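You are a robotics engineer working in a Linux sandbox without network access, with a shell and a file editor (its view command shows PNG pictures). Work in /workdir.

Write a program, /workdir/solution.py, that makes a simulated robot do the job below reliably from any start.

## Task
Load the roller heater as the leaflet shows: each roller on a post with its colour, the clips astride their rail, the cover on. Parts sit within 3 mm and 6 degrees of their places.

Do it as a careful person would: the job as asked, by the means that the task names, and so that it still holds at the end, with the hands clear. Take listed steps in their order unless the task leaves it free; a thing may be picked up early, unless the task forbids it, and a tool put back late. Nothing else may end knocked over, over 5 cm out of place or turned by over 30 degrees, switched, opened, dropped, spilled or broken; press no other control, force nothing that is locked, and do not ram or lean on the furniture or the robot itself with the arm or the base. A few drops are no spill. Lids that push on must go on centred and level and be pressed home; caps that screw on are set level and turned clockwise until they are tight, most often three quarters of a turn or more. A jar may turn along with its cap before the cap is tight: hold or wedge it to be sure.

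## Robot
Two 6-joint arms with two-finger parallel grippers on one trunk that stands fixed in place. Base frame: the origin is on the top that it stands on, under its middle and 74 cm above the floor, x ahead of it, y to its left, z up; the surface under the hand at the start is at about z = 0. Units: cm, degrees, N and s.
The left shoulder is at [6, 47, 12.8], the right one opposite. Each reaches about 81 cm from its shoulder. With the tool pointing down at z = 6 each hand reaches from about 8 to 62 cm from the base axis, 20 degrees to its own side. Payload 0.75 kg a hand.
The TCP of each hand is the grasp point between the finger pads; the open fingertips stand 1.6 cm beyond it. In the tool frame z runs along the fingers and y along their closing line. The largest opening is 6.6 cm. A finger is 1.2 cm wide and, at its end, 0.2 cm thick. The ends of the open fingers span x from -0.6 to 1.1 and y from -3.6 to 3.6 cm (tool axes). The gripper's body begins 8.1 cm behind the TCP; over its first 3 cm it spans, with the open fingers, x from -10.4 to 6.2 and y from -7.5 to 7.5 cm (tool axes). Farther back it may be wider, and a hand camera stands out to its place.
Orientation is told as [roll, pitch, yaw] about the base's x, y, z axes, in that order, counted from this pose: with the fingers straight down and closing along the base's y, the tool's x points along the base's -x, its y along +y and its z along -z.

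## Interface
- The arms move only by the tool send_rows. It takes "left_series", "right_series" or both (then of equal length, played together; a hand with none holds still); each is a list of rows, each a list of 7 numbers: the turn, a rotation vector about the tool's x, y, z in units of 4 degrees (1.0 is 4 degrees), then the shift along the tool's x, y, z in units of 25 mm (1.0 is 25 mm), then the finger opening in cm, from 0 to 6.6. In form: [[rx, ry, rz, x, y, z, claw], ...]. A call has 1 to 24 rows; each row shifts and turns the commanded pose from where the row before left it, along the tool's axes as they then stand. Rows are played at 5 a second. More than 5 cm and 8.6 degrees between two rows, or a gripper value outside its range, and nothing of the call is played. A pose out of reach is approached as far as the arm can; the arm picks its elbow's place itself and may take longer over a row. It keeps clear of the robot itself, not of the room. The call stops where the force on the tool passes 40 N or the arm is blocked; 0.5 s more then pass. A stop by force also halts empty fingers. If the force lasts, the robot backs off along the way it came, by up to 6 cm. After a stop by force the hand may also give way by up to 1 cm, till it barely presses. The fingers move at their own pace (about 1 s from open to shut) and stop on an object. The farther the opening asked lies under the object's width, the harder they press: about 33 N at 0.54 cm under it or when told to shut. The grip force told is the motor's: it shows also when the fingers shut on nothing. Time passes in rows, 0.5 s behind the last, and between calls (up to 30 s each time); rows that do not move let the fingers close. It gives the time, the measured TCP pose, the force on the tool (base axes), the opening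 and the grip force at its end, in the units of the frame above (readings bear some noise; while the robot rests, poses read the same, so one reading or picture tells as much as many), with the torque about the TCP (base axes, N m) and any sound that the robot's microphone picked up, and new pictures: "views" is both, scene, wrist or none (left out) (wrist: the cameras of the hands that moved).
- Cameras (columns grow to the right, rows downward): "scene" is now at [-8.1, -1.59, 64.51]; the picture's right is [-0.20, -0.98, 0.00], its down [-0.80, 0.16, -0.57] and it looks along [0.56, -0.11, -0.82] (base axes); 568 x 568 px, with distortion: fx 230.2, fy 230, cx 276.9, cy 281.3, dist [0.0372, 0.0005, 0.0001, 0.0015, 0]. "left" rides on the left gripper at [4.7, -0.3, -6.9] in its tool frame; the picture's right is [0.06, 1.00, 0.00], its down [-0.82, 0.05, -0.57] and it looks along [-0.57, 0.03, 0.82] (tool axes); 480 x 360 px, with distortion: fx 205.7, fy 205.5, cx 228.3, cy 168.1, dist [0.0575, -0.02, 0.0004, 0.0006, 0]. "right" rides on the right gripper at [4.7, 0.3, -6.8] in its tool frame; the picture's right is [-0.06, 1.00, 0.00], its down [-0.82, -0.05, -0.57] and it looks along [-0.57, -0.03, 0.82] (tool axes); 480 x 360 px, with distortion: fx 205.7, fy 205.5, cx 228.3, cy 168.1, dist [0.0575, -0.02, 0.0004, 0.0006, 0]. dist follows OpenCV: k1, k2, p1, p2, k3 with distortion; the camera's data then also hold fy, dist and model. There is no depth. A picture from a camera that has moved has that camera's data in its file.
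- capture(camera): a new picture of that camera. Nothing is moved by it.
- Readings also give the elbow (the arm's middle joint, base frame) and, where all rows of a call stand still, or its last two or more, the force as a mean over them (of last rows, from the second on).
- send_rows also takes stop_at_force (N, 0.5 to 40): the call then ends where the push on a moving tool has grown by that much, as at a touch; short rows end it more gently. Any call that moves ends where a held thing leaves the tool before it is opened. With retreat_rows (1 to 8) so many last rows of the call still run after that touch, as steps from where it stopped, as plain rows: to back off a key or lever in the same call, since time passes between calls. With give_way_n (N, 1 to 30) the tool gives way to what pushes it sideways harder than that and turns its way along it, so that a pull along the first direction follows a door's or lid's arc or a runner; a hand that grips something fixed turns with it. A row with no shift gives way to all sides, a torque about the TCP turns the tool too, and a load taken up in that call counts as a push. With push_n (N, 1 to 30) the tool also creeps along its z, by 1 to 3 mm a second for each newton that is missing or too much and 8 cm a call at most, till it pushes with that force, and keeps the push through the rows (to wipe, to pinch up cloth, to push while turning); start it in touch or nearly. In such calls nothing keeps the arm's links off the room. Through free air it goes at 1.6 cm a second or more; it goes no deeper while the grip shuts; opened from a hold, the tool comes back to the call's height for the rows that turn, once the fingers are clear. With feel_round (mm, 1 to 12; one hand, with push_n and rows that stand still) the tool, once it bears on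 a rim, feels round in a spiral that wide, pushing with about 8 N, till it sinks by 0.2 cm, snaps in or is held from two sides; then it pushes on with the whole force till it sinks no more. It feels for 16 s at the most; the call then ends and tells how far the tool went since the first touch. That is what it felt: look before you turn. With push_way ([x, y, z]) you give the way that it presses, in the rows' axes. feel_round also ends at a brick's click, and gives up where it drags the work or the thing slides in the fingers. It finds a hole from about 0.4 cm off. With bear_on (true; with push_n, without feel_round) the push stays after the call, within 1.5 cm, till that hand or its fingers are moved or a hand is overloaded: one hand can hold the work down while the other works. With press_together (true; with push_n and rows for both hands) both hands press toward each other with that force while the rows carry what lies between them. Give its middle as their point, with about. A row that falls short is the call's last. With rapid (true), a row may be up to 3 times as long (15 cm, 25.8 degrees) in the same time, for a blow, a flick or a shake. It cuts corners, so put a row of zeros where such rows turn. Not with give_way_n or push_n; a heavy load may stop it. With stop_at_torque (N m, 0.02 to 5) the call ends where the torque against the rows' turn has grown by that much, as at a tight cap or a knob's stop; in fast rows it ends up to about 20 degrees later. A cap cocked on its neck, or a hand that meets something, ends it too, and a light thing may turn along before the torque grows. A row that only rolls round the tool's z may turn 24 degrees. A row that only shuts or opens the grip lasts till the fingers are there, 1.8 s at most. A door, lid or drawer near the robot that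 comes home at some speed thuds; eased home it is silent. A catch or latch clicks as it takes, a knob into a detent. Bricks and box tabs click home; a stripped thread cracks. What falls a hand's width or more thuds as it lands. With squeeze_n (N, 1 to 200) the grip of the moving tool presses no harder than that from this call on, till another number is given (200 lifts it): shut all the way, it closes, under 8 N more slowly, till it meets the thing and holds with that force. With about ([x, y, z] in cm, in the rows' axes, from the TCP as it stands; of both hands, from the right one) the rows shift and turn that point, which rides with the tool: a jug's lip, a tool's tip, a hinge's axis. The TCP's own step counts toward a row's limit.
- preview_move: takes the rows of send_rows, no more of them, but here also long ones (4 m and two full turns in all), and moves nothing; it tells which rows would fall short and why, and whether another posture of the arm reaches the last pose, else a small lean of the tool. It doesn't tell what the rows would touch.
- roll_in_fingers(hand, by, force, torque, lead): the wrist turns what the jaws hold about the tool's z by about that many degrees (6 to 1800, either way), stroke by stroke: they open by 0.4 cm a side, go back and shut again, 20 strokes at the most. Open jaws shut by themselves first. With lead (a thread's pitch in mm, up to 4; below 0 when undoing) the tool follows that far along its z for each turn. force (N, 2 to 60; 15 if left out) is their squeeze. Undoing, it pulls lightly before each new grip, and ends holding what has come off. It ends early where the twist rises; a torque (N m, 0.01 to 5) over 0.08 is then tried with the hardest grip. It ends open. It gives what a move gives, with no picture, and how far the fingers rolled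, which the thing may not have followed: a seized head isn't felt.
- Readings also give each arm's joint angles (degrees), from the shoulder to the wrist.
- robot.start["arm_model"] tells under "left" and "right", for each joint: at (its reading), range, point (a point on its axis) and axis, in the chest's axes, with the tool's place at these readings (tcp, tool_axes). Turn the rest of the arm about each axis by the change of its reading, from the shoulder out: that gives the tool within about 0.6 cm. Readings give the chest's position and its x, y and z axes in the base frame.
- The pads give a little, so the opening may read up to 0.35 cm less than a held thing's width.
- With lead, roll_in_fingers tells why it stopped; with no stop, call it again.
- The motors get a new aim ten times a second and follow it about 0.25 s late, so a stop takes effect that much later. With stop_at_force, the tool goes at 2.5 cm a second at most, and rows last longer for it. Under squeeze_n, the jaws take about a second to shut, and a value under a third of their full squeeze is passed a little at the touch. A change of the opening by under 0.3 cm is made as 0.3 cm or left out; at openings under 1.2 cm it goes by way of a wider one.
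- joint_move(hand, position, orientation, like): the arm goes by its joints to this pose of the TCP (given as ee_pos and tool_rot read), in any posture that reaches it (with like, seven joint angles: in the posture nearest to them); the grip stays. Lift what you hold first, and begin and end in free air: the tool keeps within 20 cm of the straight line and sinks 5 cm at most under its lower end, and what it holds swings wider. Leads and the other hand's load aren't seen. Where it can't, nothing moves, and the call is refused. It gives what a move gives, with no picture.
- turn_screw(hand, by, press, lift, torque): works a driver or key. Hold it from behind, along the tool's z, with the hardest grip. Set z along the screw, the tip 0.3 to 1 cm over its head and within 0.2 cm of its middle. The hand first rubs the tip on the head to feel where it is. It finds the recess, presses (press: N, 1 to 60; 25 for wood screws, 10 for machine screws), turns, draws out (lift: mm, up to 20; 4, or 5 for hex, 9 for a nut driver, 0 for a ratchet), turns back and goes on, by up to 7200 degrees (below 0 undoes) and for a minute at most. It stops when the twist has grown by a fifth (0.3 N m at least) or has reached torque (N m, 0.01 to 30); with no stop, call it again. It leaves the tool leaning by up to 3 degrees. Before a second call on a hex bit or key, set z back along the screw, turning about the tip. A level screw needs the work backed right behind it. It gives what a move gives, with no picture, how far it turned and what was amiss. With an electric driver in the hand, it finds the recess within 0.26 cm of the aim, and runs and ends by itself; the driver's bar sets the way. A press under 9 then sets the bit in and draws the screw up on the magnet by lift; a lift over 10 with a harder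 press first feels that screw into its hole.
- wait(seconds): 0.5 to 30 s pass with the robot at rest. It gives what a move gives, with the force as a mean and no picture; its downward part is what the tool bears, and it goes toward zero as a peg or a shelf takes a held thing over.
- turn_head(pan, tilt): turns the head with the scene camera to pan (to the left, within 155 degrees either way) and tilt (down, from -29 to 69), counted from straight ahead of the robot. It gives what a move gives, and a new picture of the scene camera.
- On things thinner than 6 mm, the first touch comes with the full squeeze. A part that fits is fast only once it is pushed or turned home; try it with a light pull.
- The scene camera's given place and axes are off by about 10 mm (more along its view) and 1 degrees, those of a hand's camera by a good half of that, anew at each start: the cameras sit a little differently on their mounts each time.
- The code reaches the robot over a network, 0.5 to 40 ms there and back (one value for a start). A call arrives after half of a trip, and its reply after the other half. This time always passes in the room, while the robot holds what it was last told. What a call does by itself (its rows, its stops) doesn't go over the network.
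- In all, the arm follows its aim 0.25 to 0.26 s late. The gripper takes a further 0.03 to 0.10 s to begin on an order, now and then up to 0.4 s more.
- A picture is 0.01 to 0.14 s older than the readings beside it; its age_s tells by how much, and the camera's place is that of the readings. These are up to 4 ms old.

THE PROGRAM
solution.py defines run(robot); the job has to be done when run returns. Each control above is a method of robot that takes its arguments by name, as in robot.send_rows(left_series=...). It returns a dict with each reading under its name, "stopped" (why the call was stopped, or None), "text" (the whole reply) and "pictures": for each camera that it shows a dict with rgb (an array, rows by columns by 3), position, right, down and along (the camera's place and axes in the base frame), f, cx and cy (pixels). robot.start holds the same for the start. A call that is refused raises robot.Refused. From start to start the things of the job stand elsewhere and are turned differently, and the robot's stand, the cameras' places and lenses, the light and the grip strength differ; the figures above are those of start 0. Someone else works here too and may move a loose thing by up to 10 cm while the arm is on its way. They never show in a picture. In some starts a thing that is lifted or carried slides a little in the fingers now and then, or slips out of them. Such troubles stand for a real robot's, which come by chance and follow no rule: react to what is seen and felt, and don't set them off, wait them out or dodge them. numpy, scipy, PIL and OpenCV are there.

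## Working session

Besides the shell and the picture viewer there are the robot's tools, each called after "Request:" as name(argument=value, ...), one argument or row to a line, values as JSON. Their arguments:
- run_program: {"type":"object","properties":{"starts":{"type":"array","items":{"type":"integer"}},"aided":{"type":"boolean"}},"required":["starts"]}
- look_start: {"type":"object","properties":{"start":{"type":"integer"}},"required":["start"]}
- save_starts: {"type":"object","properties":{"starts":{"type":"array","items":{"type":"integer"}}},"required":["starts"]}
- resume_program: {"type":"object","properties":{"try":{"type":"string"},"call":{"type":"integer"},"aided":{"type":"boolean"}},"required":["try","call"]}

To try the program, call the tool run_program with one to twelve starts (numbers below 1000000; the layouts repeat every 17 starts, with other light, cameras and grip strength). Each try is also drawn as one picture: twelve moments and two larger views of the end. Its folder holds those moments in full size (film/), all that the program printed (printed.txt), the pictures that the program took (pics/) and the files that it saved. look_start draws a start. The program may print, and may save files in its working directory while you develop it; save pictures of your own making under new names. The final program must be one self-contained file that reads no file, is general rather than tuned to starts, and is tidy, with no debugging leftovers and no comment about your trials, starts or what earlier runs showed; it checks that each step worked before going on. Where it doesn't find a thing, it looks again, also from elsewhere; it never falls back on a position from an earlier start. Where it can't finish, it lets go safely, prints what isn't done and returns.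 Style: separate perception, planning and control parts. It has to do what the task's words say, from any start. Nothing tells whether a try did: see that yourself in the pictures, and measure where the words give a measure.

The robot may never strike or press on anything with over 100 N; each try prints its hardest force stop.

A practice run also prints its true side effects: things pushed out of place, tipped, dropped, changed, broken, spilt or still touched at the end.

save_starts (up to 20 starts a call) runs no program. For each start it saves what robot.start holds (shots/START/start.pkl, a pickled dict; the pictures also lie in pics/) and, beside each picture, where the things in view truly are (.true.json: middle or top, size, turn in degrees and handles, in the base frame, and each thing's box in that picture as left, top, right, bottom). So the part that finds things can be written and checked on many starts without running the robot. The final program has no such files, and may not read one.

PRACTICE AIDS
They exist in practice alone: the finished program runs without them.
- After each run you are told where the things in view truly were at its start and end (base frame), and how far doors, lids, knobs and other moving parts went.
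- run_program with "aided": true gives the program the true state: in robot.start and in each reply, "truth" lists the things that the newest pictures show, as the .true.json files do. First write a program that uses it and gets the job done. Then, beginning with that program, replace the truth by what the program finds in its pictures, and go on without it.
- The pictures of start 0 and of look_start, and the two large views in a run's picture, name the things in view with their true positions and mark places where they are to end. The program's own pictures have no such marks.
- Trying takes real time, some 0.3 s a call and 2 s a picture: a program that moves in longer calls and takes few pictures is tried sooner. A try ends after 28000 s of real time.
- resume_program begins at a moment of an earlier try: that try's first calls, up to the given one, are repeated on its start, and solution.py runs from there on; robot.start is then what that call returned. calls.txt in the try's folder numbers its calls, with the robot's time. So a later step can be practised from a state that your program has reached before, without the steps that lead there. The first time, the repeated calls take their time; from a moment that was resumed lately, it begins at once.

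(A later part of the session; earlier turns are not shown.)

```bash
cd /workdir && cat src/90_job.py | sed -n 1,530p
```

```text
FINGERTIP = np.array([0.3, 0.0, 1.75])
MOST_REPAIRS = 7  # how often a part that doesn't sit home is set right
DECK_POINTS = np.array(list(itertools.product(np.arange(-13, 13.1, 0.5), np.arange(-7, 7.1, 0.5), [DECK_TOP])))


class Scout:
    """Moves the cameras about to find the heater and the parts, one hand over the table at a time."""

    def __init__(self, robot, table):
        self.robot, self.table, self.out = robot, table, set(HANDS)
        self.arms = {hand: Arm(robot, hand) for hand in HANDS}
        self.models = {hand: arm.model for hand, arm in self.arms.items()}
        self.calibrated, self.heater_lost = False, False

    def park(self, hand):
        arm = self.arms[hand]
        arm.rise(CARRY, FINGERTIP)
        arm.travel(tool_pose((24, 45 * SIDE[hand], 26)))
        self.out.discard(hand)

    def park_both(self):
        for hand in sorted(self.out):
            self.park(hand)

    def take_turn(self, hand):
        for other in self.out - {hand}:
            self.park(other)
        self.out.add(hand)
        return self.arms[hand]

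    def look(self, arm):
        view = arm.look()
        if self.calibrated:
            self.table.bare += wood_votes(view, CELLS)
        return view

    def look_from(self, hand, tool):
        arm = self.take_turn(hand)
        arm.opening = FULLY_OPEN
        arm.travel(tool)
        return self.look(arm)

    # ---- The heater ----

    def locate_heater(self):
        """Find the heater with the head's camera, the hands out of the way."""
        self.park_both()
        for pan, tilt in ((0, 58), (-20, 52), (20, 52), (0, 45)):
            picture = self.robot.turn_head(pan=pan, tilt=tilt)["pictures"]["scene"]
            fit = find_heater(View(picture, read_camera_pose(picture), SCENE_DOUBT), self.table.loaded)
            if fit:
                self.table.heater = on_table(fit.pose)
                return
        raise Setback("the heater is not to be seen")

    def regain_heater(self):
        """Find the heater with the head's camera, then closely with that of an empty hand."""
        self.locate_heater()
        table = self.table
        for hand in (hand for hand in HANDS if not table.hold or hand != table.hold.hand):
            for tool in heater_vantages(self.models[hand], table.heater, 3):
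                fit = find_heater(self.look_from(hand, tool), table.loaded, table.heater, 5, 15)
                if fit:
                    table.heater, self.heater_lost = on_table(fit.pose), False
                    return
        raise Setback("the hands' cameras did not find the heater")

    def calibrate(self):
        """Learn where the cameras sit and how far the joints' readings are off, from views of the heater."""
        table, sightings = self.table, []
        self.locate_heater()
        for hand, arm in self.arms.items():
            arm.model.reset()
            arm.goal = arm.tool
            arm.settle()
            if not arm.model.fit_mount(self.robot.start["pictures"][hand], self.robot.start[hand + "_gripper_width"]):
                arm.model.fit_mount(arm.picture(), arm.width)
        for hand in HANDS:
            for tool in heater_vantages(self.models[hand], table.heater, 6):
                fit = find_heater_askew(self.look_from(hand, tool), table.loaded, table.heater)
                if fit:
                    sightings.append((hand, self.arms[hand].q, fit))
        if min(sum(hand == sighting[0] for sighting in sightings) for hand in HANDS) < 4:
            raise Setback("the hands' cameras did not find the heater")
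        table.heater, misses = calibrate(self.models, sightings, table.heater)
        for arm in self.arms.values():
            arm.goal, arm.model.doubt = arm.tool, CAMERA_DOUBT
        if misses.max() > 5:
            raise Setback("the views of the heater disagree")
        self.calibrated = True

    def sight_heater(self, view, loaded):
        """Make sure that the heater still is where it was. Returns its pose as this view has it."""
        table, was = self.table, self.table.heater
        fit = fit_heater(view, loaded, was) or find_heater(view, loaded, was, 12, 35)
        if not fit:
            self.heater_lost = True
            raise Setback("the heater is not where it was")
        table.heater = on_table(fit.pose)
        if apart(table.heater, was) > 1.5:
            raise Setback("the heater has moved")
        return fit.pose

    def glimpse_heater(self, view, loaded, otherwise):
        """The heater's pose as a close view has it, or the given one if the view shows too little of it."""
        fit = fit_heater(view, loaded, self.table.heater) or find_heater(view, loaded, self.table.heater, 2, 5)
        return fit.pose if fit else otherwise

    # ---- The parts ----

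    def note_standing(self, view):
        table = self.table
        for kind in table.missing():
            for place, doubt in find_standing(view.without(kind.stuff, table.things()), kind):
                if not table.on_heater(place[:3, 3]):
                    table.note(Part(kind, place, doubt))

    def examine(self, kind, point):
        """Look from several sides for a part that lies any way up near a point. Returns the views."""
        views = [self.look_from(hand, tool) for hand, tool in stations_round(self.models, point)]
        things = self.table.things(self.table.loose)
        place = find_fallen([view.without(kind.stuff, things) for view in views], kind, point, things)
        if place is not None:
            self.table.note(Part(kind, place))
        for view in views:
            self.note_standing(view)
        return views

    def best_lead(self, views, examined):
        """The (kind, point) at which most views show a missing part's colour that nothing known explains."""
        table, leads = self.table, []
        for kind, view in itertools.product(table.missing(), views):
            view = view.without(kind.stuff, table.things(table.loose))
            leads += [(kind, point) for floor in (FOOT, AMONG_POSTS) for point in find_stains(view, kind, floor)
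                      if table.on_heater(point) == (floor == AMONG_POSTS)
                      and all(np.linalg.norm(point - other) > 2.5 for other in examined)]
        return max(leads, key=lambda lead: sum(np.linalg.norm(lead[1] - point) < 3 for _, point in leads), default=None)

    def survey(self):
        """Look over the table, first where a part was lost, until every part that is still needed is known."""
        table, examined = self.table, []
        lost, table.lost = table.lost, None
        views = self.examine(*lost) if lost else []
        for stations in ([], *survey_rounds(self.models)):
            for hand, tool in stations:
                if table.missing():
                    views.append(self.look_from(hand, tool))
                    self.note_standing(views[-1])
            for _ in range(3):
                lead = self.best_lead(views[-8:], examined)
                if lead:
                    examined.append(lead[1])
                    self.examine(*lead)

    def survey_anew(self):
        """Forget the loose parts and look at all of the table, which also shows more of where it is bare."""
        self.table.loose = []
        for stations in itertools.islice(survey_rounds(self.models), 2):
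            for hand, tool in stations:
                self.note_standing(self.look_from(hand, tool))
        self.survey()

    def sight_part(self, arm, part, radius, swing):
        """Look at a loose part again and make sure that it still is where it was."""
        view, was = self.look(arm), part.place
        fit = find_part(view, part.kind, was, radius, swing, self.table.things())
        if not fit:
            self.table.lose(part.kind, was)
            self.note_standing(view)
            raise Setback(f"a {part.kind.name} is not where it was")
        part.seen_at(right_way_up([view], part.kind, fit.pose, 0.6))
        change = inverse(was) @ part.place
        if apart(part.place, was) > 1.0 or change[2, 2] < 0.9 or not part.kind.round and abs(change[0, 0]) < 0.8:
            if fit.score < 0.85:  # a fallen part can look much like a standing one from one side
                self.table.lose(part.kind, part.place)
            raise Setback(f"a {part.kind.name} has moved")

    def sight_hold(self, arm, hold):
        """Look at the part in the hand. Returns the view with that part masked, or None if it isn't recognised."""
        view, was, kind = self.look(arm), hold.grasp, hold.kind
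        if arm.width < 0.4:
            raise Setback(f"the {kind.name} has slipped out of the hand")
        fit = find_held(view, kind, arm.tool, was, self.table.things())
        if not fit or abs(arm.width - was.width) > 0.4:
            hold.held_by(was._replace(makeshift=True))
            return None
        hold.held_by(was._replace(tool=inverse(fit.pose) @ arm.tool))
        if differ(hold.grasp.tool, was.tool, 0.8, 8):
            raise Setback(f"the {kind.name} has shifted in the hand")
        view.mask(apply(fit.pose, kind.shape.points[kind.shape.stuff != CLEAR]), convex=True)
        return view

    def sight_seated(self, view, move, heater=None):
        """The part's pose and the camera's place in the frame of its seat, or None if it isn't to be seen there.

        The heater's pose serves where the view doesn't show the heater well.
        """
        table, kind = self.table, move.part.kind
        if kind is not COVER:
            heater = self.glimpse_heater(view, table.loaded | {move.slot}, heater)
        if heater is None:
            return None
        seat = heater @ move.place
        fit = find_seated(view, kind, seat, [(heater_shape(table.loaded), heater)])
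        return fit and (inverse(seat) @ fit.pose, apply(inverse(seat), view.eye))

    def sight_from_above(self, move):
        """Look at a seat from where the hand has let go of its part, or else from along the fingers' line."""
        table, arm = self.table, self.take_turn(move.hand)
        tool = table.heater @ move.place @ move.grasp.tool
        if apart(arm.tool, tool) < 2 and arm.opening > move.grasp.width:
            sighting = self.sight_seated(self.look(arm), move, table.heater)
            if sighting:
                return sighting
        arm.opening = move.grasp.width + RELEASE_MARGIN
        arm.travel(drawn_back(tool, 7.5), move.grasp.pinch)
        view = self.look(arm)
        sighting = self.sight_seated(view, move, table.heater)
        if not sighting and move.part.kind is not COVER:
            self.sight_heater(view, table.loaded)
        return sighting

    def sight_from_aside(self, move):
        """Look across the rail, from where a clip's height and lean show best."""
        for hand, tool in side_stations(self.models, self.table, move.slot, move.hand):
            sighting = self.sight_seated(self.look_from(hand, tool), move)
            if sighting:
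                return [sighting]
        return []


class Job:
    """Moves the parts one by one, and takes stock after every step.

    unchecked   the move whose part may be on its seat but has not been seen there yet
    felt        how high over its seat that part was felt to stop
    tamped      whether that part has been pressed on from above
    attempt     the tool pose that the present step is meant to reach
    faults      what is amiss with parts that could not be set right, by slot
    nudges      how far along the rail, away from the camera, a clip's aim is moved after failed tries, by slot
    """

    def __init__(self, robot):
        self.table, self.troubles = Table(), (Setback, robot.Refused, ValueError)
        self.scout = Scout(robot, self.table)
        self.planner = Planner(self.scout.models, self.table)
        self.unchecked, self.felt, self.tamped, self.attempt = None, None, False, None
        self.repairs, self.faults, self.nudges = Counter(), {}, Counter()

    # ---- Picking ----

    def grip(self, arm, kind, grasp, place):
        """Come down on a part and close the fingers on it."""
        if arm.lower(place @ grasp.tool, grasp.pinch, way_up=way_up(place @ grasp.tool)) > 0.6:
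            raise Setback(f"the fingers did not get down to the {kind.name}")
        arm.set_fingers(0.0)
        if abs(arm.width - grasp.width) > 0.4:
            raise Setback(f"the fingers missed the {kind.name}")
        self.table.hold, self.table.lost = Hold(kind, arm.hand, grasp, place), None

    def lift(self, arm, hold):
        place = arm.tool @ hold.place
        arm.rise(aloft(hold.kind, place)[2, 3], hold.foot)

    def pick(self, arm, move):
        part, grasp, kind = move.part, move.grasp, move.part.kind
        tool = self.attempt = part.place @ move.pick_turn @ grasp.tool
        over = kind.span(part.place)[1] + 1.0 - apply(tool, FINGERTIP)[2]
        rise = max(CARRY + 1 - apply(tool, FINGERTIP)[2], over + 2)
        arm.opening = min(grasp.width + PICK_MARGIN, FULLY_OPEN)
        if tilt_of(tool) > 150:
            arm.travel(roomy(arm.hand, drawn_back(tool, rise)), grasp.pinch)
            self.scout.sight_part(arm, part, 2.0, 12)
        hover = shifted(part.place @ move.pick_turn @ grasp.tool, over * way_up(tool))
        arm.travel(shifted(hover, (rise - over) * Z), grasp.pinch)
        arm.lower(hover, grasp.pinch, within=0.4)
        self.scout.sight_part(arm, part, 1.2, 0)
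        self.table.lose(kind, part.place)
        self.grip(arm, kind, grasp, part.place @ move.pick_turn)
        if kind is CLIP and self.table.on_heater(part.middle):
            self.draw_off(arm, self.table.hold)
        else:
            self.lift(arm, self.table.hold)

    # ---- Placing ----

    def let_go(self, arm, margin):
        self.table.hold = None
        arm.set_fingers(arm.width + margin)
        arm.rise(max(CARRY + 1, apply(arm.tool, FINGERTIP)[2] + 4.5), FINGERTIP)

    def put_down(self, arm, hold, place):
        """Put the held part down on the table."""
        self.attempt = place @ hold.grasp.tool
        arm.travel(aloft(hold.kind, place) @ hold.grasp.tool, hold.foot)
        self.scout.sight_hold(arm, hold)
        arm.lower(shifted(place, 0.6 * Z) @ hold.grasp.tool, hold.foot)
        height = arm.press(shifted(place, -0.6 * Z) @ hold.grasp.tool, hold.foot, 4) - 0.6
        arm.relax()
        if height > (1.0 if place is hold.origin else 0.45):
            self.table.rule_out(place[:3, 3])
            raise Setback(f"something is in the way where the {hold.kind.name} is to be put down")
        self.table.note(Part(hold.kind, arm.tool @ hold.place))
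        self.let_go(arm, PICK_MARGIN)

    def aim(self, arm, hold, place):
        """Look at the held part and at the heater. Returns the tool's pose with the part in that place."""
        view = self.scout.sight_hold(arm, hold)
        if not view:
            raise Setback(f"the {hold.kind.name} is not in the hand as it should be")
        if hold.kind is COVER:
            view.unveil(apply(self.table.heater, DECK_POINTS))
        return self.scout.sight_heater(view, self.table.loaded) @ place @ hold.grasp.tool

    def come_over(self, arm, hold, place):
        """Bring the held part down to a look's distance over its post, rail or deck. Returns the aim from there."""
        home = self.aim(arm, hold, place)
        if hold.kind is CLIP:
            arm.lock(shifted(home, 1.3 * Z), hold.foot)
        arm.lower(shifted(home, (hold.kind.entry + 1.1) * Z), hold.foot, within=0.4)
        return self.aim(arm, hold, place)

    def touch_down(self, arm, hold, home):
        """Go down the rest of the way. A clip stays where its teeth first meet the rail, so it needs the most care."""
        if hold.kind is CLIP:
            arm.lock(arm.tool, hold.foot)
            arm.creep(shifted(home, (CLIP.entry - 0.25) * Z), hold.foot)
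        else:
            for height in (0.6, 0.25):
                arm.lower(shifted(home, (hold.kind.entry + height) * Z), hold.foot, within=0.25)

    def enter(self, arm, hold, place):
        """Bring the held part from above onto its post, rail or deck. Returns the tool's pose with the part home."""
        kind = hold.kind
        for _ in range(4):
            home = self.come_over(arm, hold, place)
            if np.linalg.norm(arm.miss(home, hold.foot)[:2]) < 0.3:
                self.touch_down(arm, hold, home)
                if self.press_to(arm, home, max(kind.entry - 0.9, 0.1), kind.resistance) < 0.35:
                    return home
                arm.relax()
            arm.rise(place[2, 3] + kind.entry + 3, hold.foot)
        raise Setback(f"the {kind.name} does not go into its place")

    def press_to(self, arm, home, height, force):
        """Press the held part down to that height over its seat. Returns the height left."""
        return arm.press(shifted(home, height * Z), self.table.hold.foot, min(force, FIRM))

    def press_home(self, arm, hold, home, extra):
        """Press the held part down until it takes that much more force than it took to slide, and let go."""
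        if hold.kind is CLIP:  # it slides in the fingers until their tips bear on its shoulders
            home = shifted(home, (CLIP_SHOULDER - apply(hold.grasp.tool, [TIP_NEAR, TIP_FAR])[:, 2].min()) * Z)
        self.press_to(arm, home, 0.12, FIRM)
        pressed = self.press_to(arm, home, -0.8, max(arm.pushes) + extra) - 0.8
        arm.relax()
        self.felt = min(pressed, -arm.miss(home, hold.foot)[2])
        self.let_go(arm, RELEASE_MARGIN)

    def seat(self, arm, hold, move):
        seat = self.table.heater @ move.place
        self.attempt = seat @ hold.grasp.tool
        arm.travel(aloft(hold.kind, seat) @ hold.grasp.tool, hold.foot)
        self.unchecked, self.felt, self.tamped = move, None, False
        aside = overshoot(move.grasp) + self.nudges[move.slot] if hold.kind is CLIP else 0.0
        self.press_home(arm, hold, self.enter(arm, hold, move.place @ upright(0, aside)), hold.kind.press)

    def draw_off(self, arm, hold):
        """Take the held clip off the rail again: once its teeth stand on a divider, no push brings it home.

        That swivels it in the fingers, so it has to be put down and gripped anew before it goes back on.
        """
        start, self.felt = arm.tool, None
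        hold.held_by(hold.grasp._replace(makeshift=True))
        clear = shifted(start, (DECK_TOP + CLIP.entry + 0.8 - apply(start, hold.foot)[2]) * Z)
        if arm.rock_up(clear, hold.foot, self.table.heater[:3, 0]) > 0.2:
            arm.press(start, hold.foot, 6)
            arm.relax()
            raise Setback("the clip does not come off its rail")
        self.unchecked = None
        self.lift(arm, hold)

    def check_seated(self, move):
        """See that the part that was put in last sits home, and set it right if it doesn't."""
        table, kind, sighting = self.table, move.part.kind, self.scout.sight_from_above(move)
        if not sighting:
            self.unchecked = None
            table.lose(kind, table.heater @ move.place)
            raise Setback(f"the {kind.name} is not on its seat")
        sits = merged(kind, [sighting, *(self.scout.sight_from_aside(move) if kind is CLIP else [])], self.felt)
        self.faults.pop(move.slot, None)
        height = max(sits[2, 3], (self.felt or 0) - 0.12)
        if height > kind.proud or tilt_of(sits) > kind.lean:
            self.faults[move.slot] = f"is {height:.1f} cm high and tilted by {tilt_of(sits):.0f} degrees"
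        if move.slot not in self.faults or self.repairs[move.slot] == MOST_REPAIRS:
            table.loaded, self.unchecked = table.loaded | {move.slot}, None
        else:
            self.repairs[move.slot] += 1
            self.repair(move, sits)

    def tamp(self, arm, place, grasp):
        """Press a clip home with the fingertips between its wings: beside it they may have met a roller."""
        tool = place @ grasp.tool
        tool = shifted(tool, apply(place, CLIP_BACK * Z) - apply(tool, FINGERTIP))
        self.felt, self.tamped = None, True
        arm.set_fingers(0.1)
        arm.lower(shifted(tool, 0.4 * Z), FINGERTIP)
        arm.press(shifted(tool, -0.9 * Z), FINGERTIP, FIRM)
        arm.relax()
        arm.rise(CARRY + 1, FINGERTIP)

    def repair(self, move, sits):
        """Press a roller, or a clip that is past the dividers, home; else take the part off, to put it on anew."""
        table, kind, arm = self.table, move.part.kind, self.scout.take_turn(move.hand)
        if kind is COVER:
            table.loose, self.unchecked = [Part(kind, table.heater @ move.place @ sits)], None
            return
        off = upright(*apply(sits, kind.shape.middle) - kind.shape.middle)
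        arm.opening = move.grasp.width + RELEASE_MARGIN
        arm.travel(shifted(table.heater @ move.place @ off @ move.grasp.tool, 5.5 * Z), move.grasp.pinch)
        heater = self.scout.glimpse_heater(self.scout.look(arm), table.loaded | {move.slot}, table.heater)
        table.heater, seat = on_table(heater), heater @ move.place
        if kind is CLIP and not self.tamped and sits[2, 3] < 0.42 and tilt_of(sits) < kind.lean:
            self.tamp(arm, seat @ off, move.grasp)
            return
        self.grip(arm, kind, move.grasp, seat @ off)
        if kind is CLIP:
            self.draw_off(arm, table.hold)
            self.nudges[move.slot] -= np.clip(2 * (sits[1, 3] - 0.06), -0.07, 0.07)
        else:
            self.press_home(arm, table.hold, seat @ move.grasp.tool, 2 * kind.press)

    # ---- The whole job ----

    def engaged(self, arm, hold):
        """Whether the held part is on its post or rail already."""
        if not self.unchecked:
            return False
        x, y, z = apply(inverse(self.table.heater @ self.unchecked.place) @ arm.tool, hold.foot)
        return np.hypot(x, y) < 1.0 and z < hold.kind.entry - 0.55

    def recover(self):
        """Find out whether a hand still holds its part, and bring the hands up to where they can move freely."""
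        for hand in sorted(self.scout.out):
            arm, hold = self.scout.arms[hand], self.table.hold
            if hold and hold.hand == hand:
                arm.set_fingers(0.0)
                if arm.width < 0.4:
                    self.table.lose(hold.kind, arm.tool @ hold.place, 15)
                elif not self.engaged(arm, hold):
                    self.unchecked = None
                    self.lift(arm, hold)
                    arm.settle()
                    continue
            if arm.opening == 0:
                self.let_go(arm, RELEASE_MARGIN)
            arm.rise(CARRY + 1, FINGERTIP)
            arm.settle()

    def move_a_part(self):
        """Pick up the next part, or place the one that is held."""
        table, move = self.table, self.planner.next_move()
        if not move and not table.hold:
            self.scout.survey_anew()
            raise Setback("no hand can bring the next part to its place")
        arm = self.scout.take_turn(move.hand if move else table.hold.hand)
        if not table.hold:
            self.pick(arm, move)
        elif move and move.slot is not None:
            self.seat(arm, table.hold, move)
        else:
            self.put_down(arm, table.hold, move.place if move else table.hold.origin)

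    def advance(self):
        """Take the next step."""
        table, scout = self.table, self.scout
        if not scout.calibrated:
            scout.calibrate()
        elif scout.heater_lost:
            scout.regain_heater()
        elif self.unchecked:
            self.check_seated(self.unchecked)
        elif not table.hold and table.missing() and (table.lost or not table.candidates()):
            scout.survey()
            if not table.candidates():
                raise Setback("not found: " + ", ".join(kind.name for kind in table.missing()))
        else:
            self.move_a_part()

    def work(self):
        """Take steps until the heater is loaded or the steps lead nowhere."""
        setbacks, steps, shaken = Counter(), 0, False
        while self.table.open_slots() and steps < 50 and max(setbacks.values(), default=0) < 5:
            done, steps, self.attempt = len(self.table.loaded), steps + 1, None
            try:
                if shaken:
                    self.recover()
                    shaken = False
                self.advance()
            except self.troubles as setback:
                print(setback)
                setbacks[str(setback)] += 1
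                self.table.mishaps += [] if self.attempt is None else [self.attempt]
                shaken = True
            if len(self.table.loaded) > done:
                setbacks, steps = Counter(), 0

    def wind_up(self):
        """Put down what is still held, take the hands clear, and tell what isn't done."""
        for _ in range(4):
            try:
                self.recover()
                hold = self.table.hold
                if hold:
                    self.put_down(self.scout.take_turn(hold.hand), hold, self.planner.refuge(hold))
                self.scout.park_both()
                break
            except self.troubles as setback:
                print(setback)
        for kind, count in self.table.needed().items():
            print(f"not done: {count} x {kind.name} not in place")
        for slot, fault in self.faults.items():
            print(f"not done: a {SLOTS[slot][0].name} {fault}")


def run(robot):
    job = Job(robot)
    try:
        job.work()
    finally:
        job.wind_up()
```

```bash
cd /workdir && cat src/80_arm.py; dev/t.sh 052_start149 560 660
```

```text
# =============================================================================
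# Control
# =============================================================================

FIRM, SQUEEZE = 26.0, 28.0  # the hardest push and the grip, in newtons


class Setback(Exception):
    """A step did not work; the job takes stock before it goes on."""


def waypoints(start, end):
    """Poses from start to end, each within one row's limits of the one before."""
    change = to_twist(inverse(start) @ end)
    count = int(max(np.degrees(np.linalg.norm(change[:3])) / 8.2, np.linalg.norm(change[3:]) / 4.5)) + 1
    return [start @ from_twist(change * (k + 1) / count) for k in range(count)]


def row(start, end, opening):
    step = to_twist(inverse(start) @ end)
    return np.r_[np.degrees(step[:3]) / 4, step[3:] / 2.5, opening].tolist()


class Arm:
    """Brings one hand to true poses, learning on the way by how much each joint trails its command.

    The bias corrects the sag and the friction that are expected, and is learnt in free air. In
    contact the soft joints serve as springs: thrust is the deflection that gives the push, and
    strain makes up for the rest of their lag but fades, so that the hand follows a guide.
    For the finest work the other joints are locked, and only the shoulder's lift and the wrist move.
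    """

    FINE, COARSE = [1, 3, 4], [0, 2, 5]
    GAIN = np.array([0.7, 0.9, 0.7, 0.7, 0.7, 0.7])
    COMPLIANCE = 32.8 / np.array([80, 250, 250, 45, 45, 10])  # degrees that a joint gives way, per N cm / degree

    def __init__(self, robot, hand):
        self.robot, self.hand, self.opening = robot, hand, FULLY_OPEN
        reading = read_tool_pose(robot.start, hand)
        self.model = HandModel(hand, inverse(reading) @ read_camera_pose(robot.start["pictures"][hand]))
        self.read(robot.start)
        self.goal, self.heading, self.bias, self.drags = self.tool, np.zeros(6), np.zeros((2, 6)), [5.0]
        self.command = forward_kinematics(hand, self.q + self.trail())
        self.unload()

    @property
    def tool(self):
        return self.model.tool(self.q)

    @property
    def load(self):
        """What bears the hand up, beyond the friction that the readings show on the way down."""
        return self.force[2] - np.median(self.drags[-9:])

    def read(self, reply):
        self.reading, self.q = reply, inverse_kinematics(self.hand, read_tool_pose(reply, self.hand))
        self.width, self.force = reply[self.hand + "_gripper_width"], np.array(reply[self.hand + "_wrist_force"])

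    def unload(self):
        self.thrust, self.strain, self.pushes, self.locked = np.zeros(6), np.zeros(6), [0.0], None

    def lock(self, tool, point):
        """Keep the coarse joints as they are in that pose: their jerks would throw the point aside."""
        self.locked = self.model.joints(within_reach(self.model, tool, apply(tool, point)))
        self.heading[self.COARSE] = 0, 0.4, 0

    def slopes(self, point):
        """How that point of the tool moves with a degree of each joint."""
        return np.array([apply(self.model.tool(self.q + step) - self.tool, point) for step in np.eye(6)])

    def attainable(self, goal, point):
        """The goal, leant about that point of the tool where reach is short or joints are locked."""
        target = apply(goal, point)
        if self.locked is None:
            return within_reach(self.model, goal, target)
        q, slopes = self.locked.copy(), self.slopes(point)[self.FINE]
        for _ in range(4):
            q[self.FINE] += np.linalg.solve(slopes.T, target - apply(self.model.tool(q), point))
        return self.model.tool(q)

    def trail(self):
        """By how much the joints trail through weight and friction."""
        reach = np.linalg.norm(self.goal[:2, 3] - shoulder(self.hand)[:2])
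        sag, friction = self.bias + [[0, 0.25 - 0.035 * reach, -0.6, 0, -0.25, 0],
                                     [0.12, 0.42 + 0.014 * reach, 0.5, 0.1, 0.24, 0.15]]
        return sag + self.heading * friction

    def learn(self, lag):
        self.bias = self.bias + lag / 2 * [np.ones(6), self.heading]

    def play(self, commands, **options):
        """Send commanded poses as rows."""
        path = [self.command]
        for command in commands:
            path += waypoints(path[-1], command)
        for first in range(0, len(path) - 1, 24):
            piece = path[first:first + 25]
            rows = [row(start, end, self.opening) for start, end in zip(piece, piece[1:])]
            reply = self.robot.send_rows(**{self.hand + "_series": rows}, **options)
            self.command = piece[-1]
            self.read(reply)
            if reply["stopped"] or "out of reach" in reply["text"]:
                self.resume_from(reply)
        astray = to_twist(inverse(self.command) @ read_tool_pose(reply, self.hand))
        if np.linalg.norm(astray[:3]) > np.radians(12) or np.linalg.norm(astray[3:]) > 7:
            self.resume_from(reply)
        return reply

    def resume_from(self, reply):
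        self.command, self.goal, self.bias = read_tool_pose(reply, self.hand), self.tool, np.zeros((2, 6))
        self.unload()
        raise Setback(f"the {self.hand} arm stopped short: {reply['stopped'] or 'out of reach'}")

    def set_joints(self, command):
        """Send a nearby commanded pose as a joint move, which holds its aim better than a row. Tells if it went."""
        angles = Rotation.from_matrix(command[:3, :3] @ TOOL_DOWN).as_euler("xyz", degrees=True)
        like = np.insert(inverse_kinematics(self.hand, command), 2, 0)
        try:
            reply = self.robot.joint_move(hand=self.hand, position=command[:3, 3].tolist(),
                                          orientation=angles.tolist(), like=like.tolist())
        except self.robot.Refused:
            return False
        self.command = command
        self.read(reply)
        if reply["stopped"]:
            self.resume_from(reply)
        return True

    def settle(self):
        """Command the very pose that is read: at the start and after a stop the command is known only roughly."""
        if self.set_joints(read_tool_pose(self.reading, self.hand)):
            self.goal = self.tool

    def follow(self, goals, point):
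        """Move that point of the tool through true poses. Returns the joints' lag."""
        commands, wanted = [], self.q
        for goal in goals:
            self.goal = self.attainable(goal, point)
            last, wanted = wanted, self.model.joints(self.goal)
            self.heading = np.clip(self.heading + 8 * (wanted - last), -1, 1)
            commands.append(forward_kinematics(self.hand, wanted + self.trail() + self.thrust + self.strain))
        if self.locked is None or not self.set_joints(commands[-1]):
            self.play(commands)
        return self.GAIN * (wanted - self.q)

    def miss(self, goal, point):
        """The shift that would bring that point of the tool to where the goal has it."""
        return apply(goal, point) - apply(self.tool, point)

    def travel(self, goal, point=np.zeros(3)):
        """Swing over to a pose that is clear of everything."""
        self.bias = np.zeros((2, 6))
        self.learn(0.5 * self.follow(swing(self.model, self.goal, self.attainable(goal, point)), point))

    def lower(self, goal, point, within=0.15, way_up=Z):
        """Come down on the goal through free air, or until the hand meets something. Returns the height left."""
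        for _ in range(16):
            height = -self.miss(goal, point)[2]
            if height < within:
                break
            step = min(height, max(0.7, 0.55 * (height - 0.5)))
            lag = self.follow([shifted(goal, (height - step) * way_up)], point)
            if self.load > 6:
                break
            self.learn(lag)
            if height + self.miss(goal, point)[2] > 0.45:
                self.drags.append(max(self.force[2], self.drags[0]))
        return -self.miss(goal, point)[2]

    def creep(self, goal, point):
        """Come down the last of the way in short steps, each only while that point is right over its place."""
        for _ in range(14):
            miss = self.miss(goal, point)
            if -miss[2] < 0.12:
                break
            step = 0.35 if np.linalg.norm(miss[:2]) < 0.08 else 0.0
            lag = self.follow([shifted(goal, max(-miss[2] - step, 0) * Z)], point)
            if self.load > 6:
                break
            self.learn(0.7 * lag)

    def press(self, goal, point, force):
        """Go down toward the goal along a guide, until it takes that force. Returns the height left."""
        slopes = self.slopes(point)[:, 2]
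        give = self.COMPLIANCE * slopes
        high, low = (self.model.joints(self.attainable(shifted(goal, rise * Z), point)) for rise in (0.1, 0))
        for _ in range(40):
            height, push = -self.miss(goal, point)[2], self.pushes[-1]
            if height < 0.12 or push > force or push > 15 and np.linalg.norm(self.force) > 36:
                break
            stride = np.interp(push, (2, 7), (0.7, 0.25)) if self.locked is None else 0.25
            target = shifted(goal, max(height - stride, 0) * Z)
            lag = self.follow([target], point)
            short = -self.miss(target, point)[2]
            self.pushes.append(max(push + 1.2 * short / (slopes @ give), 0))
            self.thrust = -self.pushes[-1] * give
            self.strain = 0.7 * self.strain + lag + self.GAIN * 10 * (high - low) * short
        return -self.miss(goal, point)[2]

    def relax(self):
        """Stop pressing or pulling, and stay where the hand has got to, without springing back."""
        self.goal, self.heading = self.tool, 0.6 * self.heading
        self.unload()
        self.follow([self.goal], np.zeros(3))

    def rock_up(self, goal, point, axis):
        """Work a tight part up toward the goal by rocking it about that point. Returns the height left.

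        A plain pull would lift the light thing that the part sits on. Near the goal the pull is
        eased, so that the hand gets there only once that thing no longer hangs on the part.
        """
        rolls = [Rotation.from_rotvec(np.radians(angle) * axis).as_matrix() for angle in (2.5, *5 * (5, 0, -5, 0))]
        pull = 0.9
        for _ in range(24):
            height = self.miss(goal, point)[2]
            if height < 0:
                break
            pulled = shifted(goal, min(pull - height, 0.45) * Z)
            self.follow([turned_about(pulled, R, apply(pulled, point)) for R in rolls], point)
            left = self.miss(goal, point)[2]
            self.strain += self.GAIN * (self.model.joints(shifted(goal, -left * Z)) - self.q)
            pull = np.clip(pull + 0.2 - (height - left), 0.6, 1.8)
        self.relax()
        return self.miss(goal, point)[2]

    def rise(self, height, point=np.zeros(3)):
        """Go straight up, gently at first, until that point of the tool is at the height."""
        start = self.goal
        self.unload()
        for _ in range(3):
            low = apply(self.tool, point)[2]
            if low > height - 0.5:
                return
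            heights = np.r_[low + 0.1, low + 0.35, np.linspace(low, height, int((height - low) / 1.2) + 2)[1:]]
            self.learn(self.follow([shifted(start, rise * Z) for rise in heights - apply(start, point)[2]], point))

    def set_fingers(self, opening):
        self.opening = min(opening, FULLY_OPEN)
        self.play([self.command] * 2, squeeze_n=SQUEEZE)

    def picture(self):
        return self.play([self.command], views="wrist")["pictures"][self.hand]

    def look(self):
        picture = self.picture()
        return self.model.view(picture, self.q, self.width)


 560 go r [25.39 7.68 13.93] miss [-.4 .0 -.1] [-.02 -.13 -.43] b0.0 F [-7 -23 -10] w 1.67
 561 held clip 62/77 s0.85 at [25.42 7.75 14.01] yaw -32.7 tilt .2 d [-.6 -.1 .3][.01 .01 .08]
 561 fit heater 110/116 s0.00 at [33.33 .67 .05] yaw 146.9 tilt .1 d [-.1 .0 0][-.03 -.09 .05]
 561 AIM foot in seat [-.09 .04 8.97] sidestep [.00 -.07 .00]
 562 go r [25.51 7.83 11.49] miss [-.5 .1 .1] [-.03 -.16 -.32] b0.0 L[.01 -.25 .11] F [8 24 4] w 1.67
 563 go r [25.48 7.72 10.37] miss [-.5 .1 .0] [-.01 -.06 -.33] b0 L[-.02 .22 .03] F [0 1 5] w 1.67
 564 go r [25.57 7.66 9.35] miss [.1 .2 0] [-.09 .00 .18] b0.4 L[.02 .07 .04] F [-5 -21 -5] w 1.67
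 565 go r [25.54 7.64 8.72] miss [.0 .3 .1] [-.07 .03 -.08] b0.2 L[.05 -.01 .14] F [-4 -16 -3] w 1.67
 566 held clip 67/81 s0.89 at [25.47 7.64 8.78] yaw -34.0 tilt 3.0 d [1.1 -.4 -.7][.01 -.03 .08]
 566 fit heater 61/63 s0.00 at [33.26 .65 .04] yaw 146.9 tilt .0 d [0 0 .0][.05 .06 .04]
 566 AIM foot in seat [.05 .03 3.74] sidestep [.00 -.07 .00]
 567 go r [25.45 7.67 8.50] miss [-.1 .1 0] [-.04 -.03 -.07] b0.3 L[.00 -.03 .01] F [1 0 4] w 1.67
 568 go r [25.21 7.59 7.86] miss [.3 -.6 0] [.19 .05 .29] b0.3 L[-.01 .12 -.07] F [-4 -13 -2] w 1.67
 569 go r [25.23 7.61 7.77] miss [.2 -.5 .0] [.17 .03 .09] b0.2 L[-.00 -.09 -.04] F [-4 -17 -4] w 1.67
 570 go r [25.46 7.55 7.80] miss [.3 .1 .0] [-.06 .10 -.02] b0.1 L[.00 -.12 .02] F [-4 -18 -2] w 1.67
 571 go r [25.37 7.84 7.83] miss [-.4 -.1 .1] [.03 -.19 -.04] b0.1 L[.02 -.23 .08] F [2 10 5] w 1.67
 572 go r [25.42 7.56 7.61] miss [.2 0 0] [-.01 .08 .22] b0.1 L[-.02 .27 -.02] F [3 14 -2] w 1.67
 573 go r [25.50 7.67 7.47] miss [-.2 .2 -.1] [-.09 -.03 -.21] b0.1 L[-.04 -.10 -.11] F [-5 -21 -4] w 1.67
 574 go r [25.36 7.70 7.45] miss [-.1 -.2 .0] [.05 -.06 .02] b0.1 L[-.01 -.07 .01] F [-0 -5 -2] w 1.67
 575 go r [25.50 7.73 7.42] miss [-.3 .2 .0] [-.09 -.09 -.32] b0.1 L[-.01 -.31 .02] F [1 4 5] w 1.67
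 576 go r [25.42 7.57 7.34] miss [.3 .1 .1] [-.02 .08 .08] b0.1 L[.03 -.05 .18] F [0 1 -3] w 1.67
 577 go r [25.36 7.60 7.05] miss [-.1 -.1 -.3] [.05 .04 -.06] b0.2 L[-.03 .36 -.32] F [-2 -8 6] w 1.67
 578 go r [25.37 7.61 7.05] miss [0 -.1 -.3] [.03 .03 -.25] b0.4 L[-.03 -.11 -.36] F [-6 -21 0] w 1.67
 579 go r [25.38 7.67 7.03] miss [-.1 .0 .1] [.03 -.03 -.23] b0.4 P1.6 L[.04 -.28 .16] F [-4 -14 4] w 1.67
 580 go r [25.43 7.74 7.00] miss [-.3 .2 .1] [-.02 -.10 -.23] b0.4 P3.0 L[.05 -.04 .15] F [3 13 18] w 1.67
 581 go r [25.46 7.75 6.99] miss [-.5 .3 .1] [-.05 -.11 -.24] b0.4 P4.5 L[.05 .26 .22] F [3 9 15] w 1.67
 582 go r [25.47 7.73 6.99] miss [-.5 .3 .1] [-.07 -.09 -.25] b0.4 P6.0 L[.01 .17 .15] F [-2 -11 5] w 1.67
 583 go r [25.53 7.71 7.00] miss [-.2 .1 .0] [-.13 -.07 -.26] b0.4 P7.6 L[-.10 -.41 -.09] F [-1 -7 8] w 1.67
 584 go r [25.52 7.72 6.99] miss [-.3 0 .0] [-.11 -.08 -.24] b0.4 P9.2 L[-.13 -.33 -.15] F [3 7 15] w 1.67
 585 go r [25.38 7.61 6.66] miss [.0 -.1 .1] [.03 .04 .08] b0.4 P10.7 L[-.01 .18 .05] F [7 20 19] w 1.67
 586 go r [25.37 7.61 6.64] miss [-.1 -.1 .2] [.03 .03 -.23] b0.4 P10.2 L[-.01 -.02 .13] F [-3 -12 10] w 1.67
 587 go r [25.37 7.61 6.63] miss [.0 .0 -.1] [.04 .03 -.24] b0.4 P11.7 L[.03 -.22 -.10] F [-0 -3 16] w 1.67
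 588 go r [25.35 7.59 6.38] miss [.0 .0 -.2] [.05 .06 -.00] b0.4 P13.2 L[.04 .28 -.12] F [3 12 20] w 1.67
 588 pressed to 26 N, left .04 miss [.05 .06] push 13 max 13
 589 go r [25.33 7.57 6.28] miss [-.1 .1 -.1] [.08 .07 -.15] b0.4 P13.2 L[.07 .50 -.05] F [-4 -15 12] w 1.67
 590 go r [25.35 7.55 5.89] miss [.5 -.1 .1] [.05 .09 .14] b0.4 P14.2 L[.04 -.33 .07] F [-4 -16 13] w 1.67
 591 go r [25.33 7.57 5.71] miss [.2 -.1 .1] [.07 .07 -.07] b0.4 P13.3 L[.07 -.19 .15] F [1 6 21] w 1.67
 592 go r [25.35 7.60 5.68] miss [-.1 -.1 .1] [.05 .04 -.21] b0.4 P13.7 L[-.01 .05 .03] F [2 9 24] w 1.67
 593 go r [25.38 7.60 5.66] miss [-.1 -.1 .1] [.02 .04 -.23] b0.4 P15.1 L[-.04 .04 .00] F [3 9 26] w 1.67
 594 go r [25.38 7.61 5.65] miss [-.1 -.1 .1] [.02 .03 -.24] b0.4 P16.6 L[-.04 .01 .00] F [1 4 24] w 1.67
 595 go r [25.38 7.61 5.65] miss [-.1 -.1 .1] [.02 .03 -.25] b0.4 P18.1 L[-.04 .01 .00] F [-0 4 26] w 1.67
 596 go r [25.40 7.68 5.63] miss [-.3 .2 .0] [.01 -.04 -.23] b0.4 P19.7 L[.05 .22 .11] F [5 18 32] w 1.64
 596 pressed to 26 N, left .41 miss [.01 -.04] push 21 max 21
 596 pressed to 26 N, left 1.33 miss [.01 -.04] push 21 max 21
 597 go r [25.50 7.79 9.74] miss [.1 .1 .0] [-.04 .02 .01] b0.3 F [0 0 8] w 1.64
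 598 fingers 2.34 -> 2.36
 599 go r [25.58 7.98 14.25] miss [0 .1 -.1] [-.01 .01 .25] b0.4 F [-6 -22 -7] w 2.36
 599 CHECK_SEATED
 600 fit heater 91/92 s0.00 at [33.29 .65 .06] yaw 147.1 tilt .1 d [-.1 .0 .2][-.02 -.02 .06]
 600 fit clip 80/86 s0.89 at [25.26 7.41 5.82] yaw -32.7 tilt 3.5 d [-3.6 .6 .3][-.01 -.18 .76]
 600 SEEN 11 [-3.6 .6 .3][-.01 -.18 .76] eye [.0 -.4 .9]
 601 go r [35.59 5.77 15.42] miss [.3 .2 .2] [-.01 -.02 .08] b0.0 F [-13 -21 -6] w 6.6
 602 fit heater 56/57 s0.00 at [33.30 .57 .03] yaw 147.1 tilt .0 d [0 0 .3][-.08 .04 .03]
 602 fit clip 106/131 s0.87 at [25.34 7.41 5.65] yaw -33.7 tilt 4.2 d [-3.6 2.3 -.8][.00 -.07 .62]
 602 SEEN 11 [-3.6 2.3 -.8][.00 -.07 .62] eye [.7 -.1 .7]
 602 SITS 11 [-4.2 1.1 .2][-.02 -.09 .55] n 2 felt .52
 603 go r [25.49 7.65 15.01] miss [-.7 .1 -.2] [-.09 -.03 -.16] b0.0 F [7 23 4] w 2.36
 604 fit heater 85/89 s0.00 at [33.27 .62 .06] yaw 147.0 tilt .1 d [-.1 .0 .1][-.02 .01 .06]
 605 go r [25.41 7.83 12.56] miss [-.9 .2 0] [-.01 -.25 -.37] b0.0 F [2 3 6] w 2.36
 606 go r [25.36 7.66 11.22] miss [-.4 .0 -.1] [.04 -.08 -.12] b0.2 F [1 4 5] w 2.36
 607 go r [25.45 7.54 10.41] miss [.1 .3 0] [-.05 .04 .09] b0.4 F [1 4 4] w 2.36
 608 go r [25.47 7.64 9.64] miss [.2 .2 -.1] [-.07 -.07 .07] b0.4 F [2 3 6] w 2.36
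 609 go r [25.28 7.53 9.16] miss [.2 -.2 0] [.12 .04 .24] b0.2 F [6 22 1] w 2.36
 610 fingers .0 -> 1.67
 611 go r [25.08 7.39 5.65] miss [.6 -.3 .0] [.22 .14 .73] b0.0 F [-8 -22 -9] w 1.67
 612 go r [25.10 7.46 5.81] miss [.1 -.3 .1] [.20 .07 .77] b0.0 P0.0 F [-7 -22 -11] w 1.67
 613 go r [25.15 7.51 6.00] miss [.3 -.1 -.1] [.14 .02 .79] b0.0 P0.0 F [-8 -21 -11] w 1.67
 614 go r [25.22 7.58 6.02] miss [.0 .1 -.3] [.07 -.04 .96] b0.0 P0.0 F [-8 -22 -12] w 1.67
 615 go r [25.23 7.42 6.31] miss [-.4 -.2 .2] [.06 .11 .88] b0.0 P0.0 F [-8 -20 -11] w 1.67
 616 go r [25.36 7.69 6.26] miss [.4 0 .1] [-.06 -.16 1.12] b0.0 P0.0 F [-7 -22 -12] w 1.64
 617 go r [25.32 7.43 6.78] miss [-.2 .1 0] [-.03 .10 .81] b0.0 P0.0 F [-8 -22 -12] w 1.64
 618 go r [25.44 7.68 6.73] miss [.3 -.3 .0] [-.15 -.15 1.05] b0.0 P0.0 F [-8 -22 -12] w 1.64
 619 go r [25.38 7.46 7.12] miss [0 .1 .1] [-.09 .07 .87] b0.0 P0.0 F [-8 -24 -12] w 1.64
 620 STOPPED stopped in row 5 (right hand): the force on the tool passed its limit at 40 N (the readings are from after the stop); the commanded pose 
 620 SETBACK the right arm stopped short: stopped in row 5 (right hand): the force on the tool passed its limit at 40 N (the readings are from after t
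 620 PRINT the right arm stopped short: stopped in row 5 (right hand): the force on the tool passed its limit at 40 N (the readings are from after the
 620 RECOVER
 621 fingers .0 -> 1.64
 622 fingers 2.34 -> 2.33
 623 go r [25.32 8.15 16.25] miss [-2.1 .6 0] [-.29 -.38 -1.75] b0.0 F [-7 -24 -8] w 2.33
 624 CHECK_SEATED
 625 fit heater 85/86 s0.00 at [32.89 .79 -.05] yaw 147.5 tilt .3 d [.1 -.3 .5][.41 .07 -.05]
 625 fit clip 80/83 s0.93 at [24.96 7.59 5.98] yaw -33.3 tilt 2.7 d [2.6 -1.2 -.8][.03 -.03 .97]
 625 SEEN 11 [2.6 -1.2 -.8][.03 -.03 .97] eye [.0 -.4 .9]
 626 go r [35.64 5.98 15.79] miss [-.2 .6 .3] [-.05 -.26 -.29] b0.0 F [1 2 5] w 6.6
 627 fit heater NONE
 627 find heater NONE
 627 SEEN 11 None
 627 PARK
 628 go r [24.30 -44.87 26.25] miss [-.2 .5 -.1] [-.30 -.13 -.25] b0.0 F [9 2 6] w 6.6
 629 go l [14.94 7.79 16.03] miss [.2 -.3 -.2] [.36 .26 -.53] b0.0 F [-2 11 -3] w 6.57
 630 fit heater 85/96 s0.00 at [32.82 .51 -.05] yaw 147.9 tilt .3 d [.2 -.2 .9][.31 .35 -.05]
 630 fit clip 166/180 s0.92 at [24.68 7.48 5.91] yaw -35.6 tilt 1.4 d [1.0 1.1 -3.5][-.22 .06 .94]
 630 SEEN 11 [1.0 1.1 -3.5][-.22 .06 .94] eye [-.6 0 .8]
 630 SITS 11 [2.8 -.8 -1.3][.02 .10 .73] n 2 felt None
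 630 PARK
 631 go l [23.64 44.70 26.13] miss [0 .0 .3] [.36 .30 -.13] b0.0 F [7 -2 2] w 6.57
 633 go r [25.67 7.59 15.51] miss [-.6 .1 .2] [-.30 -.03 -.48] b0.0 F [-6 -22 -7] w 2.39
 634 fit heater 84/85 s0.00 at [32.89 .77 -.04] yaw 147.5 tilt .2 d [.1 -.2 .5][.40 .08 -.04]
 635 go r [25.19 7.71 12.65] miss [-.4 .2 0] [-.21 -.09 -.14] b0.0 F [7 24 3] w 2.39
 636 go r [24.77 7.46 10.59] miss [.1 .1 -.2] [.20 .17 .62] b0.0 F [4 15 3] w 2.39
 637 go r [24.87 7.61 10.11] miss [-.1 -.1 .1] [.10 .01 -.23] b0.3 F [-2 -4 3] w 2.39
 638 go r [25.06 7.73 9.84] miss [-.3 .0 .2] [-.09 -.10 -.31] b0.5 F [-0 3 5] w 2.39
 639 go r [25.02 7.64 9.27] miss [.4 -.2 .2] [-.06 -.02 .26] b0.5 F [-2 -10 0] w 2.39
 640 fingers .0 -> 1.8
 641 go r [24.76 7.62 5.87] miss [.3 -.1 -.4] [.17 .07 .55] b0.1 F [-8 -24 -8] w 1.61
 642 go r [24.71 7.65 6.00] miss [.3 -.2 .2] [.22 .04 .62] b0.1 P0.0 F [-8 -25 -10] w 1.61
 643 go r [24.82 7.86 6.14] miss [0 0 -.4] [.10 -.17 .68] b0.1 P0.0 F [-7 -22 -10] w 1.61
 644 go r [24.71 7.72 6.26] miss [-.2 .0 .0] [.22 -.03 .75] b0.1 P0.0 F [-7 -21 -9] w 1.61
 645 go r [24.69 7.61 6.56] miss [.1 -.2 .0] [.24 .08 .66] b0.1 P0.0 F [-10 -21 -11] w 1.61
 646 go r [24.88 7.81 6.64] miss [.2 -.1 .0] [.05 -.13 .78] b0.1 P0.0 F [-8 -20 -11] w 1.61
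 647 go r [25.07 7.84 6.83] miss [.1 -.1 -.1] [-.15 -.15 .79] b0.1 P0.0 F [-8 -21 -13] w 1.61
 648 go r [25.14 7.67 7.23] miss [.1 .1 .1] [-.21 .02 .59] b0.1 P0.0 F [-8 -23 -12] w 1.61
 649 STOPPED stopped in row 21 (right hand): the force on the tool passed its limit at 40 N (the readings are from after the stop); the commanded pose
 649 SETBACK the right arm stopped short: stopped in row 21 (right hand): the force on the tool passed its limit at 40 N (the readings are from after 
 649 PRINT the right arm stopped short: stopped in row 21 (right hand): the force on the tool passed its limit at 40 N (the readings are from after th
 649 RECOVER
 650 fingers .0 -> 1.61
 651 fingers 2.31 -> 2.33
 652 go r [25.05 8.03 16.34] miss [-2.6 .7 -.1] [-.24 -.22 -1.84] b0.0 F [-6 -23 -8] w 2.33
 653 CHECK_SEATED
 654 fit heater 69/70 s0.00 at [32.54 .51 -.00] yaw 148.5 tilt .3 d [.3 -.1 1.0][.16 .41 -.00]
 654 fit clip 63/69 s0.94 at [24.71 7.56 6.48] yaw -32.4 tilt 4.9 d [5.1 -.4 -.9][.03 .39 1.47]
 654 SEEN 11 [5.1 -.4 -.9][.03 .39 1.47] eye [.0 -.4 .9]
 655 go r [35.01 5.63 15.77] miss [-.4 .6 .1] [.13 .17 -.27] b0.0 F [2 5 6] w 6.57
 656 fit heater NONE
 656 find heater NONE
 656 SEEN 11 None
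 656 PARK
 657 go r [24.18 -44.94 26.23] miss [-.2 .5 -.1] [-.18 -.06 -.23] b0.0 F [8 2 5] w 6.57
 658 go l [14.56 7.84 15.64] miss [.3 -.4 -.1] [.30 .29 -.14] b0.0 F [-2 11 -2] w 6.57
 659 fit heater NONE
 659 find heater 91/106 s0.00 at [32.58 .32 -.02] yaw 149.5 tilt .1 d [-.1 0 2.1][.02 .55 -.02]
 659 fit clip 146/162 s0.94 at [24.45 7.32 6.38] yaw -36.5 tilt 1.0 d [.8 -.4 -6.0][-.16 .42 1.40]
 659 SEEN 11 [.8 -.4 -6.0][-.16 .42 1.40] eye [-.6 .0 .8]
 659 SITS 11 [4.2 -1.4 -2.2][.06 .51 1.19] n 2 felt None
 659 PARK
 660 go l [23.56 44.66 26.05] miss [-.1 -.3 .3] [.44 .34 -.05] b0.0 F [6 -2 1] w 6.57
```

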